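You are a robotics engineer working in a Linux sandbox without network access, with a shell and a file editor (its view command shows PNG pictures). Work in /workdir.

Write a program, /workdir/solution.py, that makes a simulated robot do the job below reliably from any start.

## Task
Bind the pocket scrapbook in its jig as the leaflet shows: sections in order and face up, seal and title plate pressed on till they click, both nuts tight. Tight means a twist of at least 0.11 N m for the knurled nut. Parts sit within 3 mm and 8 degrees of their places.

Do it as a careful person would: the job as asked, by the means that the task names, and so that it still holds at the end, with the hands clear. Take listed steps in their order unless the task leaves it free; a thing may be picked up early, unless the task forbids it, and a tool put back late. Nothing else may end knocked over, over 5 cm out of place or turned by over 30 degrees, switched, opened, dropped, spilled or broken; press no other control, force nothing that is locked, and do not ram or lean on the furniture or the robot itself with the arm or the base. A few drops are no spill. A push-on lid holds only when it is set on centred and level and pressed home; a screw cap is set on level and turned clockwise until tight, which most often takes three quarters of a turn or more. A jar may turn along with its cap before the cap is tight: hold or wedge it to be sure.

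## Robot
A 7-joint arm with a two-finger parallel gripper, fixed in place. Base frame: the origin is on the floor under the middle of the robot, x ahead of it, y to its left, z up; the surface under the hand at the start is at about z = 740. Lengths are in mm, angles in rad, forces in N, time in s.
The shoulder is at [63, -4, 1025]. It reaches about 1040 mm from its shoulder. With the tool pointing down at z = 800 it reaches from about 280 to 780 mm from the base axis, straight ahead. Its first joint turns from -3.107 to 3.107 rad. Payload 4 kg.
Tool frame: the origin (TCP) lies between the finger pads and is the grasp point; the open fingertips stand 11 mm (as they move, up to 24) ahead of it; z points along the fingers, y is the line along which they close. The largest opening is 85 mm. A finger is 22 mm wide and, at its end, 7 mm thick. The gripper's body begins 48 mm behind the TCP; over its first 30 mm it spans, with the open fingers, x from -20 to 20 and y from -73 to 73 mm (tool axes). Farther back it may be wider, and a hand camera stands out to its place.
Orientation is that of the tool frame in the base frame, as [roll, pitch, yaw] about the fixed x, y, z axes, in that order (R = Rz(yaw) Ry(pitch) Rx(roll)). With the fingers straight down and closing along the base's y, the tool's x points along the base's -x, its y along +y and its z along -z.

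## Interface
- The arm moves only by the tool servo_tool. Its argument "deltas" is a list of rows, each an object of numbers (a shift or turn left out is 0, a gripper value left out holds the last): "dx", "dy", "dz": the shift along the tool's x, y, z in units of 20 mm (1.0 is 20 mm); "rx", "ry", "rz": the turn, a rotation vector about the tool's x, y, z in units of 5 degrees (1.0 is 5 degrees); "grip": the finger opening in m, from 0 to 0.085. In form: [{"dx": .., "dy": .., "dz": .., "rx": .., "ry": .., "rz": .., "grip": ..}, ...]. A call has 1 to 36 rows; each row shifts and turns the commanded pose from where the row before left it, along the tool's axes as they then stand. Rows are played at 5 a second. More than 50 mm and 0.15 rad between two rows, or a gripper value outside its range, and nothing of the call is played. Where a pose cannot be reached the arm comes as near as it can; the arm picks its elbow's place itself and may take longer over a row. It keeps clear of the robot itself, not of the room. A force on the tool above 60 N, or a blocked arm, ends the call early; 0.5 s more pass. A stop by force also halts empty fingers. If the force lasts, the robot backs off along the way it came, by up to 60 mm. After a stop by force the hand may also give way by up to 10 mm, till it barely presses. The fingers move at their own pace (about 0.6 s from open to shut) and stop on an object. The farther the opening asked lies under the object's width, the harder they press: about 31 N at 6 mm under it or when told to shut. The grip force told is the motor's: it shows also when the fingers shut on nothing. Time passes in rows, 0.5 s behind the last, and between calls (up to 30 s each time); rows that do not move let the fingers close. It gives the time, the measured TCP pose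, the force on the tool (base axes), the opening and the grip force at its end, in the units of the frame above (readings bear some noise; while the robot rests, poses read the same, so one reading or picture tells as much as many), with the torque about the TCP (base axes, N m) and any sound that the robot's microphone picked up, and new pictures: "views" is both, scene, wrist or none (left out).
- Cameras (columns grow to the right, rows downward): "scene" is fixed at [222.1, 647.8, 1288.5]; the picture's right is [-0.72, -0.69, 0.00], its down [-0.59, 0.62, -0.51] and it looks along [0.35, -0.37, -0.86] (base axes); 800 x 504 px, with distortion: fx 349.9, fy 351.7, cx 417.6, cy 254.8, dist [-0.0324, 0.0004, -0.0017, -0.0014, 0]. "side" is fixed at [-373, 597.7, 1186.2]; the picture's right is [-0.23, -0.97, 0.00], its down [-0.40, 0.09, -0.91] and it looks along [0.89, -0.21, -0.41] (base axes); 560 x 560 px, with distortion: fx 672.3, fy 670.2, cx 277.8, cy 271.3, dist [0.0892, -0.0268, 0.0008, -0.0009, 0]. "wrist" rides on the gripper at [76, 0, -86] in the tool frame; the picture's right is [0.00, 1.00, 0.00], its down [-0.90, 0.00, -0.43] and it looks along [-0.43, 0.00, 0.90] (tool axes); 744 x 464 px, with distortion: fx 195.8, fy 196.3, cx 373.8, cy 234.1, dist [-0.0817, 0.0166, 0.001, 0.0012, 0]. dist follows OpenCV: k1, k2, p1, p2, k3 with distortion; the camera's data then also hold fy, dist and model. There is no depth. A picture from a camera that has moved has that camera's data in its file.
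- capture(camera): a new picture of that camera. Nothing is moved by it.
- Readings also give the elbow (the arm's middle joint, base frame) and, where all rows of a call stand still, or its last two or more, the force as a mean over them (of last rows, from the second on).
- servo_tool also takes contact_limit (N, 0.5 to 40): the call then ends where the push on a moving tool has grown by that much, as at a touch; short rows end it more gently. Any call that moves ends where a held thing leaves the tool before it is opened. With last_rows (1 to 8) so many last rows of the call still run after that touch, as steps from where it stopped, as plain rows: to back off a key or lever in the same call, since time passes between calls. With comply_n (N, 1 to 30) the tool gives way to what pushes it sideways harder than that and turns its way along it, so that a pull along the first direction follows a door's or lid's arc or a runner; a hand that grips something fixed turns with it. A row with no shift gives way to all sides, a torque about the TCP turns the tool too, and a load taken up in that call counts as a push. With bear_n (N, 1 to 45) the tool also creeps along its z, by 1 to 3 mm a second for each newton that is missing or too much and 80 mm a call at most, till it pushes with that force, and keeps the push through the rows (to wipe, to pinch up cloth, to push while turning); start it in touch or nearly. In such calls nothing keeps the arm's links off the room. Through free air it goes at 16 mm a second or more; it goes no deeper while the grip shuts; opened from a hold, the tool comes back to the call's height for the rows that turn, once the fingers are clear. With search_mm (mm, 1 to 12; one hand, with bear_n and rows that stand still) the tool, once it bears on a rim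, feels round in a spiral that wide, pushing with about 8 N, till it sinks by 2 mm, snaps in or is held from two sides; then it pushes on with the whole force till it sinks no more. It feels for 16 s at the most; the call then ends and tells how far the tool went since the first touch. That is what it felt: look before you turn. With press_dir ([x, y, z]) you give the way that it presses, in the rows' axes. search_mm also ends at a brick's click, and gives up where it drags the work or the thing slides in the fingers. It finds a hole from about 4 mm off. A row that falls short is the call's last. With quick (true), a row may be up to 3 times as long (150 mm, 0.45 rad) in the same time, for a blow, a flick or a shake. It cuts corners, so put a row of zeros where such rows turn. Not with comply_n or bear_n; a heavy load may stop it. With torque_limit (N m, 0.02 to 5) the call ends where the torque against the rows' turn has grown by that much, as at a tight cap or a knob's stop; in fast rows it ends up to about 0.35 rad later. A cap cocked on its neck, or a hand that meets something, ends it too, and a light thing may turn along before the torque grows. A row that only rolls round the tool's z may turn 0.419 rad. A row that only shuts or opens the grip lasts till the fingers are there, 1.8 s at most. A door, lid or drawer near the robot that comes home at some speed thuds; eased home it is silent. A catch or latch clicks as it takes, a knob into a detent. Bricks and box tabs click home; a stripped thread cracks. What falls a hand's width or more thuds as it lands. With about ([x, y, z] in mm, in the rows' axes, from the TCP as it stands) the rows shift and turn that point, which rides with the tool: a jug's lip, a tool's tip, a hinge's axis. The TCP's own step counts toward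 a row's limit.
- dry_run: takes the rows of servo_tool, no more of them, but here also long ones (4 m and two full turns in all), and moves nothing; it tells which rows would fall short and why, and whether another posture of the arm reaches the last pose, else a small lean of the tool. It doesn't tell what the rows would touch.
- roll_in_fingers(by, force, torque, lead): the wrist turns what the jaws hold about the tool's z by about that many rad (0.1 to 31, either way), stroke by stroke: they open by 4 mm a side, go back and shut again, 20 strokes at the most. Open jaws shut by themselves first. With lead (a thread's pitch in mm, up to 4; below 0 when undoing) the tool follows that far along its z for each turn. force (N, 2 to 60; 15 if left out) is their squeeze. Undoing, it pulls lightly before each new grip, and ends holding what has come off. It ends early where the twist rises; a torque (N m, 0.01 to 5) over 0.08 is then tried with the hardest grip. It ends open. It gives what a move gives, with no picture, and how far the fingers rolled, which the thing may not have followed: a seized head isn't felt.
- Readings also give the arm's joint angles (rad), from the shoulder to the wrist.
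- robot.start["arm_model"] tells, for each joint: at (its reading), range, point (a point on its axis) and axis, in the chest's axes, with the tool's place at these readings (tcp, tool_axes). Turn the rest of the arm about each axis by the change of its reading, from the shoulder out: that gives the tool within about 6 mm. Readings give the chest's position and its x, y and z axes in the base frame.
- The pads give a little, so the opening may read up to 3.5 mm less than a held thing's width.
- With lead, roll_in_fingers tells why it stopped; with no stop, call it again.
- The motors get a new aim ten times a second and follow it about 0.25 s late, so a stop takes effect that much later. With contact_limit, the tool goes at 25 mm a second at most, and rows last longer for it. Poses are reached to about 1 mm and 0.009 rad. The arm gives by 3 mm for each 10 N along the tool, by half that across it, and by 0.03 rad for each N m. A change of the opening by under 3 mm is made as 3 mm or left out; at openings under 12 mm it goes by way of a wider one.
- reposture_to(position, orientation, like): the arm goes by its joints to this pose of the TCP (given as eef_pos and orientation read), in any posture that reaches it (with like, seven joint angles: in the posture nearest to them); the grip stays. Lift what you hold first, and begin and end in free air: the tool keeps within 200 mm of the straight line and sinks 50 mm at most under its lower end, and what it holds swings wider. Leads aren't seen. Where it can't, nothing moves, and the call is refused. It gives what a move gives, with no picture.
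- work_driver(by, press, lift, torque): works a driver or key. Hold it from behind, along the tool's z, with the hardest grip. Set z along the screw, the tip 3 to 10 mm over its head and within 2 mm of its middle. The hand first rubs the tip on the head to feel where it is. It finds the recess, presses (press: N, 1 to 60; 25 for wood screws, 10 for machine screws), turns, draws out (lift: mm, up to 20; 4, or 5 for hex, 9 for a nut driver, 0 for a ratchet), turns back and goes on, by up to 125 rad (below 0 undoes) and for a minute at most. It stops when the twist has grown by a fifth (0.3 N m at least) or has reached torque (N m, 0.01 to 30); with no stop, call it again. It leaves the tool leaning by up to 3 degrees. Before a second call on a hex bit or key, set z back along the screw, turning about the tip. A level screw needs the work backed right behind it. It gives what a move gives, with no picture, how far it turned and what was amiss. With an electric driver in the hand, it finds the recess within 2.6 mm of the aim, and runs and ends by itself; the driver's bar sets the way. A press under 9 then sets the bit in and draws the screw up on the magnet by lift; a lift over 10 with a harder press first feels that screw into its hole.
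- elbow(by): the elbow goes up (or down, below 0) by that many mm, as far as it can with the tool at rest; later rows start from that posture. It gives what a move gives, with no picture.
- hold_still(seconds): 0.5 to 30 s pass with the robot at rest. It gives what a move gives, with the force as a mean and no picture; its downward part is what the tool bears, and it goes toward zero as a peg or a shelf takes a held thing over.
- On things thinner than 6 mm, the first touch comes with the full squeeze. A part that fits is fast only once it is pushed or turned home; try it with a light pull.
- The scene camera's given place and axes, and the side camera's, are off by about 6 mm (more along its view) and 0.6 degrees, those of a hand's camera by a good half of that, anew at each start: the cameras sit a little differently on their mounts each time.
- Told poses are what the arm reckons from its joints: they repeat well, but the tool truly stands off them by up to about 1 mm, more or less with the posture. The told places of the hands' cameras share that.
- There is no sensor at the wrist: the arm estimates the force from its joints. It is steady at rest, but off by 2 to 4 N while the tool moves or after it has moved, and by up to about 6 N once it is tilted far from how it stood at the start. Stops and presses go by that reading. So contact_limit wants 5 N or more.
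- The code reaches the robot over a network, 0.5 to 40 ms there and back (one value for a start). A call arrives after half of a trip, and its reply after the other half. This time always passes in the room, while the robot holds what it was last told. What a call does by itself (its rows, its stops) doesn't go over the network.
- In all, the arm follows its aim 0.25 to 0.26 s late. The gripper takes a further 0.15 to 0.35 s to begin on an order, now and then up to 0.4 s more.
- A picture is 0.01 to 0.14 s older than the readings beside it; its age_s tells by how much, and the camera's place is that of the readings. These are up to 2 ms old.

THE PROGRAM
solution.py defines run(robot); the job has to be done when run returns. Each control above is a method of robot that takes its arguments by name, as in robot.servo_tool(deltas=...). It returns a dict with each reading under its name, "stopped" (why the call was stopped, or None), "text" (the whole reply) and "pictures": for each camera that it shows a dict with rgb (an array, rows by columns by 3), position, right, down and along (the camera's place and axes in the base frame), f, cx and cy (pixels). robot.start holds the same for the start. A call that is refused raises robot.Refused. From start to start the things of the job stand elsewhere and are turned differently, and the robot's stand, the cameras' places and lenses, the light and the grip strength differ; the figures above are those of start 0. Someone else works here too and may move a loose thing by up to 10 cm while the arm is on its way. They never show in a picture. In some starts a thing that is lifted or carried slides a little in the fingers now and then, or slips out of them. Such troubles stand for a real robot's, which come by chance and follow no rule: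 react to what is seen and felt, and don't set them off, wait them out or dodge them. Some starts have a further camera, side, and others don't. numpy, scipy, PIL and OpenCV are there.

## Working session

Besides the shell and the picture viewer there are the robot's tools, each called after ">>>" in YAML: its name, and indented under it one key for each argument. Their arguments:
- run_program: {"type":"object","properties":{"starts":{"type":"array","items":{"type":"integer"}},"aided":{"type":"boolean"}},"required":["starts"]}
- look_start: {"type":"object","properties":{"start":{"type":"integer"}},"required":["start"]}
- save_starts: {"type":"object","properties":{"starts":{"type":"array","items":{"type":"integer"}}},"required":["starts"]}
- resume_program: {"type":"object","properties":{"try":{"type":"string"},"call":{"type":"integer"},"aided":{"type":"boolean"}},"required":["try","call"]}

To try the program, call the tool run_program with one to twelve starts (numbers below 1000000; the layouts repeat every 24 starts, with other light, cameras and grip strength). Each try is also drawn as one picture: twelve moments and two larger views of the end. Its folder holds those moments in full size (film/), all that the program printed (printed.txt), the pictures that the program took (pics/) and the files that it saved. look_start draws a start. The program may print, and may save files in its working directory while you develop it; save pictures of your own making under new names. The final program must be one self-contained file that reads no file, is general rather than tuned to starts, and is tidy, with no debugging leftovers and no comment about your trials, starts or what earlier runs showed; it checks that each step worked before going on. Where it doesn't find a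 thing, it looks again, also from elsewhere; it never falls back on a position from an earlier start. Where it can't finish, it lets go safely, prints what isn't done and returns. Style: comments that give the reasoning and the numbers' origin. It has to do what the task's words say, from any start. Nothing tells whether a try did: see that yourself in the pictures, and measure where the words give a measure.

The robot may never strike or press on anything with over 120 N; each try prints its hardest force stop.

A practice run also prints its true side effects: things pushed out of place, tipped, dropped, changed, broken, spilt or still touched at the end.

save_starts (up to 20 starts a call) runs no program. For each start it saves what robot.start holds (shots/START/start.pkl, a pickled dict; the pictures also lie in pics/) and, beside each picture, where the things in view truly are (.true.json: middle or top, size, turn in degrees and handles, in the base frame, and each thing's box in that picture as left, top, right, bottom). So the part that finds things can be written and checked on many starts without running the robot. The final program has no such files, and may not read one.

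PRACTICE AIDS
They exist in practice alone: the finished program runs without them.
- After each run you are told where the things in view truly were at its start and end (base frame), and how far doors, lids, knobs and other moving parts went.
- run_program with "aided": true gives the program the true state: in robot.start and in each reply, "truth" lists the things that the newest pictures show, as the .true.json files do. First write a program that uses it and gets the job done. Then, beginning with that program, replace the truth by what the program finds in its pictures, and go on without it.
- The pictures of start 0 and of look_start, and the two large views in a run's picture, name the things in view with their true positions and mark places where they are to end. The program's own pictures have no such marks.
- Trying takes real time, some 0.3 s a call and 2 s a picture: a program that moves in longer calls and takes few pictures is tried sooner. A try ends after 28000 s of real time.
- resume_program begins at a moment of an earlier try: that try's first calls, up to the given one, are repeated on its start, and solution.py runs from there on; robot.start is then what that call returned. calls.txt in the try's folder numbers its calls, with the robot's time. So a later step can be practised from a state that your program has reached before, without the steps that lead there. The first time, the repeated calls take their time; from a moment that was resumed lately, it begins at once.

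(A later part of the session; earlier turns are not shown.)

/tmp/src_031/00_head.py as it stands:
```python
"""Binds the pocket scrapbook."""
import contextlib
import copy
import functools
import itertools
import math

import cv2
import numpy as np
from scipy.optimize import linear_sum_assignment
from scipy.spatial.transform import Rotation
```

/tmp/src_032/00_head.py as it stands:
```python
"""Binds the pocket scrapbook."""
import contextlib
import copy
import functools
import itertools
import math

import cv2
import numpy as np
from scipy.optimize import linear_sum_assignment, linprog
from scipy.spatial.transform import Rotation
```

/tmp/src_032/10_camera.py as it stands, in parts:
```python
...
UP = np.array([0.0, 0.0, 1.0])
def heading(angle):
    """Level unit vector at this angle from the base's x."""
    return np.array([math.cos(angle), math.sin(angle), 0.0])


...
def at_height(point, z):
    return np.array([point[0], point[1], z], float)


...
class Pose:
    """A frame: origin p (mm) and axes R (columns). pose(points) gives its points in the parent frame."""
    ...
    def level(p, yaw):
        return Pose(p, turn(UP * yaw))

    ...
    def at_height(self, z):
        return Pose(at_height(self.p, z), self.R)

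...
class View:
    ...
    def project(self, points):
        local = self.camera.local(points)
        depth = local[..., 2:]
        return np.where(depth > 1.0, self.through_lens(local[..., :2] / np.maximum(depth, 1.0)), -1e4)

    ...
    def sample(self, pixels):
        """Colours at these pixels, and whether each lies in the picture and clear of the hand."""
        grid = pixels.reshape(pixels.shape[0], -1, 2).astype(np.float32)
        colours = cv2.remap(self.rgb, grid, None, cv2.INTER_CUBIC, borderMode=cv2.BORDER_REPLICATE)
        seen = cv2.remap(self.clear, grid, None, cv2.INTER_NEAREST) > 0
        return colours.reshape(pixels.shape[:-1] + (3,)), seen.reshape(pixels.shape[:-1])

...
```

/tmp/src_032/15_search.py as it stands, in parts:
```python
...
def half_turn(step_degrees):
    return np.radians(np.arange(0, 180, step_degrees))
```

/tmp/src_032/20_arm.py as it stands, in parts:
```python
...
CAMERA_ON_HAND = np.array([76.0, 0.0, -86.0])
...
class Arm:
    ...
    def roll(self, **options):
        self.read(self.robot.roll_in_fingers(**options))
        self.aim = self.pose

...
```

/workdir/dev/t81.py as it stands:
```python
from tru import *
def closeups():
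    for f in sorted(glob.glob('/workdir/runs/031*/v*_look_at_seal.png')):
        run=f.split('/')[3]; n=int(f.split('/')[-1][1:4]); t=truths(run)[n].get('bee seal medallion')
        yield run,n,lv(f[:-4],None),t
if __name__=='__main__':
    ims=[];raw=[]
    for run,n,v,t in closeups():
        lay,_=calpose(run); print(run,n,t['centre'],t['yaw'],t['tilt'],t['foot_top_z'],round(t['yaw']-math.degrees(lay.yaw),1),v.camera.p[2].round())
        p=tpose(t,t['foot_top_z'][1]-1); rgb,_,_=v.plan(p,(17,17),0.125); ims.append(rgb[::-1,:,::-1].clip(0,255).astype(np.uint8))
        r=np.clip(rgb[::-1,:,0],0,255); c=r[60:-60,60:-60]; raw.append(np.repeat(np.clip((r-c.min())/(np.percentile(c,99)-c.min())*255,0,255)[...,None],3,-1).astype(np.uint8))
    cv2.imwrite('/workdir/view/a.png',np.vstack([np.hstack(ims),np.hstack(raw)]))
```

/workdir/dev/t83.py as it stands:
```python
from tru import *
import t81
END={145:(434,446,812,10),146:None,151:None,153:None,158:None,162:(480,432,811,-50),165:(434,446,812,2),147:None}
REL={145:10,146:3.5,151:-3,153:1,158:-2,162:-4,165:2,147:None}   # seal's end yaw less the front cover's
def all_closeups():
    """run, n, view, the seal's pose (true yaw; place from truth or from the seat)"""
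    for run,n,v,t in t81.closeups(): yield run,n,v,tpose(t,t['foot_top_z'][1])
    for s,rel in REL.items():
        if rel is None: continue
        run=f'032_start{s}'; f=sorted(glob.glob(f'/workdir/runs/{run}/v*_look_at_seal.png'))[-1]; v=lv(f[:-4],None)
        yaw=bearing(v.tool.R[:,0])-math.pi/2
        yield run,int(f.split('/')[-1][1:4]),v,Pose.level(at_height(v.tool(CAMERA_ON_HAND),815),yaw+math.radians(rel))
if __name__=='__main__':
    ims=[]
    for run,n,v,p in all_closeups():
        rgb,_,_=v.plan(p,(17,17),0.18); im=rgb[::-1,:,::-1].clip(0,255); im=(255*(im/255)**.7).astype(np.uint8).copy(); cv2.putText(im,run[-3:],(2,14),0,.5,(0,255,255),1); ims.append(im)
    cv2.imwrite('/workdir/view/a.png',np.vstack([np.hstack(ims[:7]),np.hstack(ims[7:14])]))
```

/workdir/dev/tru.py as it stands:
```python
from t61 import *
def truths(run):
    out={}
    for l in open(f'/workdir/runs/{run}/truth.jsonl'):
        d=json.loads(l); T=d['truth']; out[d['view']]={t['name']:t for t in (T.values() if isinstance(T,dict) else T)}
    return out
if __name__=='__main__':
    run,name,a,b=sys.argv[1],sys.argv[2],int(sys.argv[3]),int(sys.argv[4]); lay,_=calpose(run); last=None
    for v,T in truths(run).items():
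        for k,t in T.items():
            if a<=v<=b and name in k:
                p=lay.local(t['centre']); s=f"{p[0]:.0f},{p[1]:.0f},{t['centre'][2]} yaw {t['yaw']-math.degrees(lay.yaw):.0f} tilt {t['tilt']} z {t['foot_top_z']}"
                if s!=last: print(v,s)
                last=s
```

```bash
cd /workdir/dev; cat > t91.py <<'E'
from t83 import *
C=[c for c in all_closeups()]
for s,y in {168:5,170:-1,171:-136,172:-92,173:6,174:2,175:7,176:-2,178:-48,179:0,191:-43}.items():
    run=f'033_start{s}'; fs=sorted(glob.glob(f'/workdir/runs/{run}/v*_look_at_seal.png'))
    for f,yy in ([(fs[-1],y)] if s!=173 else [(fs[0],3),(fs[2],6)]):
        v=lv(f[:-4],None); C.append((run,0,v,Pose.level(at_height(v.tool(CAMERA_ON_HAND),815),math.radians(yy))))
ang=2*half_turn(1); ways=np.array([heading(a) for a in ang]); rs=np.arange(9.5,15,0.05)
def polar(v,p,kind,sx=4,sy=1):
    c=v.sample(v.project(p(ways[:,None]*rs[:,None]-1.5*UP)))[0]+2
    if kind=='pre':
        c=cv2.GaussianBlur(c,(0,0),sigmaX=sx*.6,sigmaY=sy); return cv2.GaussianBlur(np.clip(c[...,1]/c[...,0],.35,.8),(0,0),sigmaX=sx*.8,sigmaY=.1)
    if kind=='raw': s=np.clip(c[...,1]/c[...,0],.35,.8)
    if kind=='wide': s=np.clip(c[...,1]/c[...,0],.25,.9)
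    if kind=='hi': s=np.clip(c[...,1]/c[...,0],.45,.8)
    if kind=='blue': s=np.clip((1.25*c[...,1]-.25*c[...,2])/c[...,0],.35,.85)
    if kind=='gb': s=np.clip((c[...,1]-c[...,2])/c[...,0],0,.4)
    return cv2.GaussianBlur(s,(0,0),sigmaX=sx,sigmaY=sy)
def centre(v,p,kind):
    for _ in range(4):
        r=rs[np.gradient(polar(v,p,kind),axis=1).argmax(1)]; p=p@Pose(2*r@ways/len(r))
    return p,r
if __name__=='__main__':
  for kind in ('raw','pre','wide','hi','blue','gb'):
    PR=[centre(v,p,kind) for _,_,v,p in C]; R=np.array([r for _,r in PR]); med=np.median(R-np.median(R,1,keepdims=True),0)
    tab=np.round(med[::5]+np.median(R),1); known=np.interp(ang,ang[::5],tab-np.median(tab),period=2*np.pi)
    E1=[];E2=[];E3=[]
    for (_,_,v,_),(p,r) in zip(C,PR):
        d=np.array([np.minimum(np.abs(np.roll(known,s)-(r-np.median(r))),.5).mean() for s in range(180)]); E1.append(((d.argmin()+90)%180-90)*2)
        G=np.gradient(polar(v,p,kind,6),axis=1); G=G/(G.max(1,keepdims=True)+1e-3*0+G.max()*.2)
        sc=np.array([[G[np.arange(180),np.clip(np.round((np.roll(known,s)+np.median(r)+dl-9.5)/.05).astype(int),0,len(rs)-1)].mean() for dl in(-.2,-.1,0,.1,.2)] for s in range(180)]).max(1); E2.append(((sc.argmax()+90)%180-90)*2)
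        c=np.array([np.roll(known,s)@np.clip(r-np.median(r),-1,1) for s in range(180)]); E3.append(((c.argmax()+90)%180-90)*2)
    for t,E in (('abs',E1),('soft',E2),('corr',E3)): print(kind,t,round(float(np.std(E)),1),E)
E
python t91.py
```

```text
raw abs 2.3 [np.int64(0), np.int64(0), np.int64(0), np.int64(0), np.int64(0), np.int64(0), np.int64(0), np.int64(0), np.int64(2), np.int64(2), np.int64(0), np.int64(4), np.int64(0), np.int64(0), np.int64(-2), np.int64(0), np.int64(0), np.int64(-2), np.int64(-10), np.int64(0), np.int64(0), np.int64(-2), np.int64(-2), np.int64(2), np.int64(0), np.int64(0)]
raw soft 2.3 [np.int64(0), np.int64(0), np.int64(0), np.int64(0), np.int64(0), np.int64(0), np.int64(0), np.int64(0), np.int64(2), np.int64(2), np.int64(0), np.int64(4), np.int64(0), np.int64(0), np.int64(-2), np.int64(-2), np.int64(0), np.int64(2), np.int64(-10), np.int64(0), np.int64(0), np.int64(-2), np.int64(0), np.int64(0), np.int64(0), np.int64(0)]
raw corr 2.1 [np.int64(2), np.int64(0), np.int64(0), np.int64(-2), np.int64(0), np.int64(0), np.int64(4), np.int64(4), np.int64(4), np.int64(2), np.int64(0), np.int64(6), np.int64(0), np.int64(2), np.int64(-2), np.int64(0), np.int64(0), np.int64(4), np.int64(4), np.int64(0), np.int64(0), np.int64(-2), np.int64(0), np.int64(2), np.int64(2), np.int64(4)]
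pre abs 2.2 [np.int64(0), np.int64(0), np.int64(0), np.int64(0), np.int64(-2), np.int64(0), np.int64(0), np.int64(-2), np.int64(2), np.int64(0), np.int64(0), np.int64(4), np.int64(0), np.int64(0), np.int64(-4), np.int64(-2), np.int64(0), np.int64(2), np.int64(-8), np.int64(0), np.int64(0), np.int64(-2), np.int64(-2), np.int64(2), np.int64(-2), np.int64(0)]
pre soft 2.4 [np.int64(0), np.int64(0), np.int64(0), np.int64(0), np.int64(-2), np.int64(0), np.int64(0), np.int64(0), np.int64(2), np.int64(0), np.int64(0), np.int64(4), np.int64(0), np.int64(0), np.int64(-4), np.int64(-2), np.int64(0), np.int64(2), np.int64(-10), np.int64(0), np.int64(-2), np.int64(-2), np.int64(0), np.int64(0), np.int64(-2), np.int64(0)]
pre corr 2.3 [np.int64(0), np.int64(0), np.int64(0), np.int64(-4), np.int64(-2), np.int64(-2), np.int64(4), np.int64(4), np.int64(2), np.int64(0), np.int64(0), np.int64(4), np.int64(0), np.int64(0), np.int64(-2), np.int64(-2), np.int64(0), np.int64(2), np.int64(2), np.int64(0), np.int64(-2), np.int64(-2), np.int64(-2), np.int64(0), np.int64(4), np.int64(4)]
wide abs 1.5 [np.int64(0), np.int64(0), np.int64(0), np.int64(-2), np.int64(-2), np.int64(0), np.int64(0), np.int64(0), np.int64(2), np.int64(0), np.int64(0), np.int64(4), np.int64(0), np.int64(-2), np.int64(-4), np.int64(-2), np.int64(0), np.int64(0), np.int64(0), np.int64(0), np.int64(-2), np.int64(-2), np.int64(-2), np.int64(0), np.int64(0), np.int64(0)]
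wide soft 1.5 [np.int64(0), np.int64(0), np.int64(-2), np.int64(0), np.int64(-2), np.int64(0), np.int64(0), np.int64(0), np.int64(0), np.int64(0), np.int64(0), np.int64(4), np.int64(0), np.int64(0), np.int64(-4), np.int64(-2), np.int64(0), np.int64(0), np.int64(2), np.int64(0), np.int64(-2), np.int64(-2), np.int64(0), np.int64(0), np.int64(-2), np.int64(0)]
wide corr 2.9 [np.int64(0), np.int64(0), np.int64(0), np.int64(-4), np.int64(2), np.int64(-2), np.int64(2), np.int64(4), np.int64(4), np.int64(0), np.int64(2), np.int64(4), np.int64(-2), np.int64(0), np.int64(-4), np.int64(-2), np.int64(-4), np.int64(0), np.int64(2), np.int64(-4), np.int64(-2), np.int64(-2), np.int64(-4), np.int64(0), np.int64(4), np.int64(6)]
hi abs 26.6 [np.int64(0), np.int64(0), np.int64(0), np.int64(0), np.int64(0), np.int64(6), np.int64(-2), np.int64(-136), np.int64(2), np.int64(0), np.int64(6), np.int64(16), np.int64(2), np.int64(0), np.int64(-2), np.int64(0), np.int64(0), np.int64(2), np.int64(-8), np.int64(4), np.int64(-2), np.int64(0), np.int64(0), np.int64(0), np.int64(-4), np.int64(-6)]
hi soft 25.2 [np.int64(0), np.int64(0), np.int64(0), np.int64(0), np.int64(0), np.int64(2), np.int64(0), np.int64(-130), np.int64(2), np.int64(0), np.int64(0), np.int64(12), np.int64(2), np.int64(0), np.int64(-4), np.int64(-2), np.int64(0), np.int64(0), np.int64(-6), np.int64(2), np.int64(-2), np.int64(-2), np.int64(0), np.int64(0), np.int64(-2), np.int64(-2)]
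hi corr 3.0 [np.int64(0), np.int64(-2), np.int64(4), np.int64(-2), np.int64(-2), np.int64(2), np.int64(4), np.int64(0), np.int64(4), np.int64(0), np.int64(0), np.int64(10), np.int64(2), np.int64(0), np.int64(-4), np.int64(-2), np.int64(2), np.int64(4), np.int64(2), np.int64(0), np.int64(-2), np.int64(-2), np.int64(2), np.int64(0), np.int64(0), np.int64(6)]
blue abs 1.5 [np.int64(0), np.int64(0), np.int64(0), np.int64(-2), np.int64(-2), np.int64(0), np.int64(0), np.int64(0), np.int64(0), np.int64(0), np.int64(0), np.int64(4), np.int64(0), np.int64(0), np.int64(-4), np.int64(-2), np.int64(0), np.int64(0), np.int64(2), np.int64(0), np.int64(-2), np.int64(-2), np.int64(-2), np.int64(0), np.int64(-2), np.int64(0)]
blue soft 1.4 [np.int64(0), np.int64(0), np.int64(0), np.int64(0), np.int64(-2), np.int64(0), np.int64(0), np.int64(0), np.int64(2), np.int64(0), np.int64(0), np.int64(4), np.int64(0), np.int64(0), np.int64(-2), np.int64(-2), np.int64(0), np.int64(2), np.int64(2), np.int64(0), np.int64(0), np.int64(-2), np.int64(0), np.int64(0), np.int64(-2), np.int64(0)]
blue corr 1.6 [np.int64(0), np.int64(0), np.int64(0), np.int64(-2), np.int64(-2), np.int64(0), np.int64(2), np.int64(2), np.int64(2), np.int64(0), np.int64(0), np.int64(4), np.int64(2), np.int64(0), np.int64(-2), np.int64(-2), np.int64(0), np.int64(2), np.int64(2), np.int64(0), np.int64(0), np.int64(-2), np.int64(-2), np.int64(0), np.int64(0), np.int64(2)]
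gb abs 2.0 [np.int64(2), np.int64(2), np.int64(-2), np.int64(2), np.int64(-2), np.int64(0), np.int64(2), np.int64(-2), np.int64(0), np.int64(0), np.int64(0), np.int64(2), np.int64(0), np.int64(0), np.int64(-4), np.int64(-4), np.int64(0), np.int64(2), np.int64(0), np.int64(2), np.int64(0), np.int64(-4), np.int64(-2), np.int64(0), np.int64(-4), np.int64(-2)]
gb soft 1.9 [np.int64(4), np.int64(2), np.int64(-2), np.int64(2), np.int64(-2), np.int64(0), np.int64(2), np.int64(-4), np.int64(0), np.int64(2), np.int64(0), np.int64(2), np.int64(0), np.int64(0), np.int64(-4), np.int64(0), np.int64(0), np.int64(2), np.int64(2), np.int64(0), np.int64(0), np.int64(0), np.int64(0), np.int64(2), np.int64(-2), np.int64(-2)]
gb corr 2.7 [np.int64(4), np.int64(2), np.int64(-2), np.int64(2), np.int64(-2), np.int64(0), np.int64(2), np.int64(-4), np.int64(-2), np.int64(2), np.int64(-2), np.int64(2), np.int64(0), np.int64(-4), np.int64(-4), np.int64(-4), np.int64(0), np.int64(2), np.int64(-2), np.int64(0), np.int64(0), np.int64(-4), np.int64(0), np.int64(0), np.int64(-8), np.int64(-2)]
```

```bash
cd /workdir && wc -l src/* && cat src/00_head.py src/10_camera.py src/15_search.py
```

```text
    14 src/00_head.py
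   361 src/10_camera.py
    58 src/15_search.py
   174 src/20_arm.py
   430 src/30_parts.py
    93 src/40_book.py
   254 src/50_stock.py
   157 src/57_grasp.py
   763 src/60_job.py
  2304 total
"""Binds the pocket scrapbook."""
import contextlib
import copy
import functools
import itertools
import math
import re

import cv2
import numpy as np
from scipy.optimize import linear_sum_assignment, linprog
from scipy.spatial.transform import Rotation


# ---------------------------------------------------------------- geometry

UP = np.array([0.0, 0.0, 1.0])


def heading(angle):
    """Level unit vector at this angle from the base's x."""
    return np.array([math.cos(angle), math.sin(angle), 0.0])


def bearing(vector):
    return math.atan2(vector[1], vector[0])


def wrap(angle):
    return (angle + math.pi) % (2 * math.pi) - math.pi


def turn(rotation_vector):
    return cv2.Rodrigues(np.asarray(rotation_vector, float))[0]


def turn_vector(matrix):
    return Rotation.from_matrix(matrix).as_rotvec()


def unit(vectors):
    return vectors / (np.linalg.norm(vectors, axis=-1, keepdims=True) + 1e-12)


def at_height(point, z):
    return np.array([point[0], point[1], z], float)


def level_gap(a, b):
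    return math.hypot(a[0] - b[0], a[1] - b[1])


def ramp(value, bad, good):
    return float(np.clip((value - bad) / (good - bad), 0, 1))


class Pose:
    """A frame: origin p (mm) and axes R (columns). pose(points) gives its points in the parent frame."""

    def __init__(self, p, R=np.eye(3)):
        self.p, self.R = np.array(p, float), np.array(R, float)

    @staticmethod
    def level(p, yaw):
        return Pose(p, turn(UP * yaw))

    def __call__(self, points):
        return np.asarray(points, float) @ self.R.T + self.p

    def __matmul__(self, other):
        return Pose(self(other.p), self.R @ other.R)

    def local(self, points):
        return (np.asarray(points, float) - self.p) @ self.R

    def inverse(self):
        return Pose(-self.p @ self.R, self.R.T)

    def shifted(self, by):
        return Pose(self.p + by, self.R)

    def at_height(self, z):
        return Pose(at_height(self.p, z), self.R)

    def along_sight(self, eye, z):
        """Slid along the line from eye to height z: one picture tells a direction much better than a distance."""
        return self.shifted((self.p - eye) * (z - self.p[2]) / (self.p[2] - eye[2]))

    def nudged(self, six):
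        """Shifted by six[:3] and turned about its own origin by six[3:], both in the parent's axes."""
        return Pose(self.p + six[:3], turn(six[3:]) @ self.R)

    def spun(self, angle):
        return Pose(self.p, self.R @ turn(UP * angle))

    @property
    def yaw(self):
        return bearing(self.R[:, 0])

    @property
    def tilt(self):
        return math.acos(min(1.0, abs(self.R[2, 2])))


def alike(a, b, mm, rad):
    return np.linalg.norm(a.p - b.p) < mm and np.linalg.norm(turn_vector(a.R.T @ b.R)) < rad


# ---------------------------------------------------------------- pictures

def fingertip(opening):
    """How far the fingertips stand ahead of the TCP; felt by touching the table at these openings."""
    return float(np.interp(opening, [0, 16, 28, 40, 54, 66, 85], [24.0, 24.3, 23.9, 22.8, 20.6, 17.4, 11.0]))


def box_corners(xs, ys, zs):
    return np.stack(np.meshgrid(xs, ys, zs, indexing="ij"), -1).reshape(-1, 3).astype(float)


def box_height(pose, half, points):
    """The height of a box's top face, which lies at pose, over or under each point; 0 beside it."""
    heights = points[:, 2] - pose.local(points)[:, 2] / max(pose.R[2, 2], 0.1)
    return heights * (np.abs(pose.local(np.c_[points[:, :2], heights])[:, :2]) < half).all(1)


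def hand_hulls(opening):
    """Convex pieces that cover the gripper, in the tool frame: body, then pad, back and links of each finger."""
    tip, half = fingertip(opening), opening / 2
    hulls = [np.vstack([box_corners((-16, 16), (-35, 35), (-49,)), box_corners((-38, 38), (-45, 45), (-75, -100))])]
    for side in (-1, 1):
        def span(x, inner, outer, *zs):
            return box_corners((-x, x), (side * inner, side * outer), zs)

        knuckle = span(14, half + 6, half + 16, tip - 38)
        hulls += [span(11, half, half + 7.5, tip, tip - 38), np.vstack([span(8, half + 6, half + 10, tip - 8), knuckle]),
                  np.vstack([knuckle, span(19, half + 5, half + 22, tip - 50), span(20, 8, 64 + half / 4, -62, -90)])]
    return hulls


class View:
    """One picture and its camera. mount is the found error of the hand camera's told pose, in its own axes."""

    def __init__(self, picture, mount=np.zeros(6), tool=None, opening=0.0):
        self.rgb = np.asarray(picture["rgb"], np.float32)
        u, _, vt = np.linalg.svd(np.array([picture["right"], picture["down"], picture["along"]], float).T)
        self.told = Pose(picture["position"], u @ vt)
        self.focal = np.array([picture["f"], picture.get("fy", picture["f"])], float)
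        self.middle = np.array([picture["cx"], picture["cy"]], float)
        self.dist = np.array(picture.get("dist", np.zeros(5)), float)
        self.tool, self.opening = tool, opening
        self.remount(mount)
        self.clear = np.ones(self.rgb.shape[:2], np.uint8)
        if tool is not None:
            for hull in hand_hulls(opening):
                self.blank(tool(hull))

    def remount(self, mount):
        self.camera = self.told @ Pose(mount[:3], turn(mount[3:]))

    def recoloured(self, rgb):
        other = copy.copy(self)
        other.rgb = np.asarray(rgb, np.float32)
        return other

    def through_lens(self, rays):
        """The pixels for these slopes (right, down) of the line of sight."""
        x, y = rays[..., 0], rays[..., 1]
        r2 = np.minimum(x * x + y * y, 9.0)  # the lens polynomial means nothing far outside the picture
        k1, k2, p1, p2, k3 = self.dist
        gain = 1 + r2 * (k1 + r2 * (k2 + r2 * k3))
        return self.middle + self.focal * np.stack([x * gain + 2 * p1 * x * y + p2 * (r2 + 2 * x * x),
                                                    y * gain + p1 * (r2 + 2 * y * y) + 2 * p2 * x * y], -1)

    def project(self, points):
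        local = self.camera.local(points)
        depth = local[..., 2:]
        return np.where(depth > 1.0, self.through_lens(local[..., :2] / np.maximum(depth, 1.0)), -1e4)

    def blank(self, hull, margin=2):
        """Leaves out the part of the picture that a convex body covers."""
        local = self.camera.local(hull)
        ring = cv2.convexHull((local[:, :2] / np.maximum(local[:, 2:], 8.0)).astype(np.float32))
        # Points between the corners follow the bend that the wide lens gives a straight edge.
        rays = ring + (np.roll(ring, -1, 0) - ring) * np.linspace(0, 1, 20)[:, None]
        outline = [self.through_lens(rays.reshape(-1, 2)).round().astype(np.int32)]
        cv2.fillPoly(self.clear, outline, 0)
        cv2.polylines(self.clear, outline, True, 0, 2 * margin)

    def sample(self, pixels):
        """Colours at these pixels, and whether each lies in the picture and clear of the hand."""
        grid = pixels.reshape(pixels.shape[0], -1, 2).astype(np.float32)
        colours = cv2.remap(self.rgb, grid, None, cv2.INTER_CUBIC, borderMode=cv2.BORDER_REPLICATE)
        seen = cv2.remap(self.clear, grid, None, cv2.INTER_NEAREST) > 0
        return colours.reshape(pixels.shape[:-1] + (3,)), seen.reshape(pixels.shape[:-1])

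    def colours(self, pose, outline):
        """The colours in sight along an outline, lifted off zero so that ratios hold in deep shade."""
        colours, seen = self.sample(self.project(pose(outline.points.reshape(-1, 3))))
        return np.maximum(colours[seen], 0) + 8 if seen.any() else np.ones((1, 3))

    def plan(self, pose, half, step):
        """The picture redrawn on a plane: rows run along the pose's y, columns along its x."""
        xs, ys = (np.arange(-round(h / step), round(h / step) + 1) * step for h in half)
        points = pose(np.stack(np.broadcast_arrays(xs[None, :], ys[:, None], 0.0), -1))
        return self.sample(self.project(points)) + (points,)


# ---------------------------------------------------------------- fitting outlines to pictures

SAMPLES = 6  # per piece of an outline; their mean profile evens out grain and printed patterns


class Outline:
    """Short pieces of a thing's edges in its own frame.

    points, out (away from the thing) and along are pieces x SAMPLES x 3. sign is +1 where the outside is the
    brighter side, -1 where it is the darker, 0 where that isn't known.
    """

    def __init__(self, points, out, along, sign=0, weight=1.0):
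        self.points = np.asarray(points, float)
        self.out, self.along = (np.broadcast_to(v, self.points.shape) for v in (out, along))
        self.sign, self.weight = (np.broadcast_to(v, len(self.points)).astype(float) for v in (sign, weight))

    def __add__(self, other):
        return Outline(*(np.concatenate([getattr(self, name), getattr(other, name)])
                         for name in ("points", "out", "along", "sign", "weight")))

    def only(self, keep):
        return Outline(self.points[keep], self.out[keep], self.along[keep], self.sign[keep], self.weight[keep])

    def moved(self, by, trust=1.0):
        return Outline(self.points + by, self.out, self.along, self.sign, self.weight * trust)

    def facing(self, eye):
        """Tangent of the angle under which the wall below each piece is seen; below 0 the wall is hidden."""
        sight = eye - self.points.mean(1)
        return (sight * self.out.mean(1)).sum(1) / np.maximum(sight[:, 2], 1.0)

    def upper_rim(self, eye):
        """A wall in view adds its foot as a second edge close by, so its rim is trusted less."""
        return Outline(self.points, self.out, self.along, self.sign,
                       self.weight * np.where(self.facing(eye) > 0.03, 0.3, 1.0))

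    def silhouette(self, eye, height):
        """The outer edge of a body of one colour: the foot of walls in view, the rim of the others."""
        drop = np.where(self.facing(eye) > 0, height, 0.0)[:, None, None] * UP
        return Outline(self.points - drop, self.out, self.along, self.sign, self.weight)


def joined(outlines):
    first, *others = outlines
    return sum(others, first)


def spread(pieces):
    return ((np.arange(pieces * SAMPLES) + 0.5) / (pieces * SAMPLES)).reshape(pieces, SAMPLES, 1)


def line(start, end, out, piece=10.0, **kind):
    start, end = np.asarray(start, float), np.asarray(end, float)
    pieces = max(1, round(np.linalg.norm(end - start) / piece))
    return Outline(start + spread(pieces) * (end - start), out, unit(end - start), **kind)


def polygon(corners, z=0.0, trim=1.5, piece=10.0, **kind):
    """Sides of a polygon, each cut short by trim at its corners, which blur rounds off."""
    corners = np.array([at_height(c, z) for c in corners])
    following = np.roll(corners, -1, 0)
    sense = np.sign(np.cross(corners, following)[:, 2].sum())
    return joined(line(a + unit(b - a) * trim, b - unit(b - a) * trim, sense * np.cross(unit(b - a), UP), piece, **kind)
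                  for a, b in zip(corners, following))


def rectangle(half, **kind):
    x, y = half
    return polygon([(x, -y), (x, y), (-x, y), (-x, -y)], **kind)


def circle(centre, radius, pieces=8, **kind):
    angles = spread(pieces)[..., 0] * 2 * math.pi
    out = np.stack([np.cos(angles), np.sin(angles), 0 * angles], -1)
    return Outline(np.asarray(centre, float) + radius * out, out, np.cross(UP, out), **kind)


def rod(eye, foot, low, high, radius, **kind):
    """The two silhouette lines of an upright rod."""
    foot = np.asarray(foot, float)
    sight = at_height(eye - foot, 0.0)
    side = unit(np.cross(UP, sight))
    left, right = (line(foot + s * radius * side + low * UP, foot + s * radius * side + high * UP, s * side, **kind)
                   for s in (-1, 1))
    return left + right


class Edges:
    """Where a picture shows the pieces of an outline, looked for within reach pixels of a supposed pose."""

    def __init__(self, view, outline, pose, reach):
        world = pose(outline.points)
        pixels = view.project(world)
        along = unit(view.project(world + 0.5 * outline.along @ pose.R.T) - pixels)
        normal = along[..., ::-1] * [1, -1]
        outward = view.project(world + 0.5 * outline.out @ pose.R.T) - pixels
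        normal = normal * np.where((normal * outward).sum(-1, keepdims=True) < 0, -1, 1)
        steps = np.arange(-reach - 1.0, reach + 1.01, 0.25)
        colours, seen = view.sample(pixels[:, :, None] + normal[:, :, None] * steps[:, None])
        profile = colours.mean(1)
        # The step over 1.5 pixels, relative to the brightness there, so that shade and full light count alike.
        step = (profile[:, 6:] - profile[:, :-6]) / (profile.mean((1, 2)) + 40)[:, None, None]
        strength = np.sqrt((step ** 2).mean(-1))
        strength[step.mean(-1) * outline.sign[:, None] < 0] = 0
        offsets, inner = steps[4:-4], strength[:, 1:-1]
        peak = (inner >= strength[:, :-2]) & (inner > strength[:, 2:])
        best = (peak * inner * np.exp(-(offsets / reach) ** 2)).argmax(1)
        rows = np.arange(len(best))
        before, top, after = (strength[rows, best + k] for k in range(3))
        offset = offsets[best] + 0.125 * (before - after) / np.minimum(before - 2 * top + after, -1e-6)
        visible = seen[:, :, len(steps) // 2 - 4:len(steps) // 2 + 5].all((1, 2)) & seen[rows, :, best + 4].all(1)
        found = visible & peak[rows, best] & (top > 0.025)
        self.view, self.outline, self.found, self.visible = view, outline, found, visible
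        self.points, self.normal = outline.points[found], normal[found]
        self.target = (pixels * normal).sum(-1).mean(1)[found] + offset[found]
        self.weight = (outline.weight * np.minimum(top / 0.12, 1.0))[found]

    def errors(self, pose):
        return (self.view.project(pose(self.points)) * self.normal).sum(-1).mean(1) - self.target


EDGE_NOISE = 0.35  # pixels; the scatter of a piece about a good fit


class Fit:
    """The pose of a thing from its outline in one or more views.

    shape(eye) gives the outline as seen from eye (in the thing's frame). The guess holds the result with the
    spreads in sigma (mm, rad; its own axes). Where mount is given, the hand camera's mount is refined too.
    support is the share of the pieces in sight that lie on an edge; shown is the share in sight.
    """

    def __init__(self, views, shape, guess, sigma, reaches=(5, 3, 2, 1.5), mount=None):
        sigma = np.array(sigma if mount is None else (*sigma, *MOUNT_SIGMA), float)
        state = np.zeros(6) if mount is None else np.r_[np.zeros(6), mount]

        def pose_at(values):
            if mount is not None:
                for view in views:
                    view.remount(values[6:])
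            return guess @ Pose(values[:3], turn(values[3:6]))

        def errors_at(values):
            pose = pose_at(values)
            return np.concatenate([e.errors(pose) for e in edges])

        probe = np.tile([1e-2] * 3 + [1e-4] * 3, len(state) // 6)
        for reach in reaches:
            pose = pose_at(state)
            edges = [Edges(view, shape(pose.local(view.camera.p)), pose, reach) for view in views]
            weight = np.concatenate([e.weight for e in edges])
            errors = errors_at(state)
            slopes = np.stack([errors_at(state + d) - errors for d in np.diag(probe)], 1) / probe
            change = np.zeros(len(state))
            for width in np.geomspace(reach, max(reach / 4, 0.5), 6):  # stray edges lose their say step by step
                trust = weight / (1 + ((errors + slopes @ change) / width) ** 2) ** 2 / EDGE_NOISE ** 2
                normal = slopes.T @ (slopes * trust[:, None]) + np.diag(sigma ** -2)
                change = -np.linalg.solve(normal, slopes.T @ (trust * errors) + state / sigma ** 2)
            state = state + change
        self.pose, self.mount, self.edges = pose_at(state), state[6:], edges
        in_sight = sum((e.outline.weight * e.visible).sum() for e in edges)
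        self.support = (weight * np.exp(-(errors_at(state) / 0.9) ** 2)).sum() / max(in_sight, 1e-6)
        self.shown = in_sight / sum(e.outline.weight.sum() for e in edges)


# The hand camera is told to be off by about 3.5 mm (more along its view) and 0.35 degrees.
MOUNT_SIGMA = (5.0, 5.0, 10.0, 0.01, 0.01, 0.01)


# ---------------------------------------------------------------- searching pictures

class Plan:
    """A picture redrawn from above on a level plane, to be searched for outlines."""

    def __init__(self, view, centre, half, step):
        self.view, self.step = view, step
        self.rgb, self.seen, self.points = view.plan(Pose(centre), (half, half), step)
        # Very flat lines of sight smear the picture beyond use.
        sight = view.camera.p - self.points
        self.seen &= sight[..., 2] > 0.42 * np.linalg.norm(sight, axis=-1)
        smooth = cv2.GaussianBlur(self.rgb, (0, 0), 0.7)
        level = smooth.mean(-1, keepdims=True) + 40
        gx, gy = (cv2.Sobel(smooth, cv2.CV_32F, dx, 1 - dx) / 8 / level for dx in (1, 0))
        self.steepness = np.sqrt((gx * gx + gy * gy).mean(-1))
        # An edge's direction as a doubled angle is the same for either sense of the step, and sums to
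        # nothing over a pattern. Its length nears 1 for a clear edge, however strong.
        scale = self.seen / (self.steepness ** 2 + 0.025 ** 2)
        self.field = [cv2.GaussianBlur((part.mean(-1) * scale).astype(np.float32), (0, 0), 0.6)
                      for part in (gx * gx - gy * gy, 2 * gx * gy)]

    def scores(self, outline, yaw):
        """For each place, the mean agreement of the edges there with the outline at this yaw (1 at best)."""
        R = turn(UP * yaw)
        points = outline.points.reshape(-1, 3) @ R.T
        angle = np.arctan2(*(outline.out.reshape(-1, 3) @ R.T)[:, 1::-1].T)
        weight = np.repeat(outline.weight, SAMPLES) / outline.weight.sum() / SAMPLES
        cells = np.round(points[:, 1::-1] / self.step).astype(int)
        half = np.abs(cells).max(0)
        total = 0
        for part, wave in zip(self.field, (np.cos, np.sin)):
            kernel = np.zeros(2 * half + 1, np.float32)
            np.add.at(kernel, tuple((cells + half).T), weight * wave(2 * angle))
            total = total + cv2.filter2D(part, -1, kernel, borderType=cv2.BORDER_CONSTANT)
        return total

    def score(self, outline, pose):
        return self.scores(outline, pose.yaw).flat[np.linalg.norm(self.points - pose.p, axis=-1).argmin()]

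    def matches(self, outline, yaws, least, apart, most=12):
        """The best places and yaws for a flat outline, at least apart mm from each other."""
        best, which = np.full(self.seen.shape, -1.0, np.float32), np.zeros(self.seen.shape)
        for yaw in yaws:
            scores = self.scores(outline, yaw)
            which[scores > best] = yaw
            best = np.maximum(best, scores)
        found = []
        while len(found) < most and best.max() > least:
            cell = np.unravel_index(best.argmax(), best.shape)
            found.append(Pose.level(self.points[cell], which[cell]))
            cv2.circle(best, (int(cell[1]), int(cell[0])), round(apart / self.step), -1.0, -1)
        return found


def half_turn(step_degrees):
    return np.radians(np.arange(0, 180, step_degrees))
```

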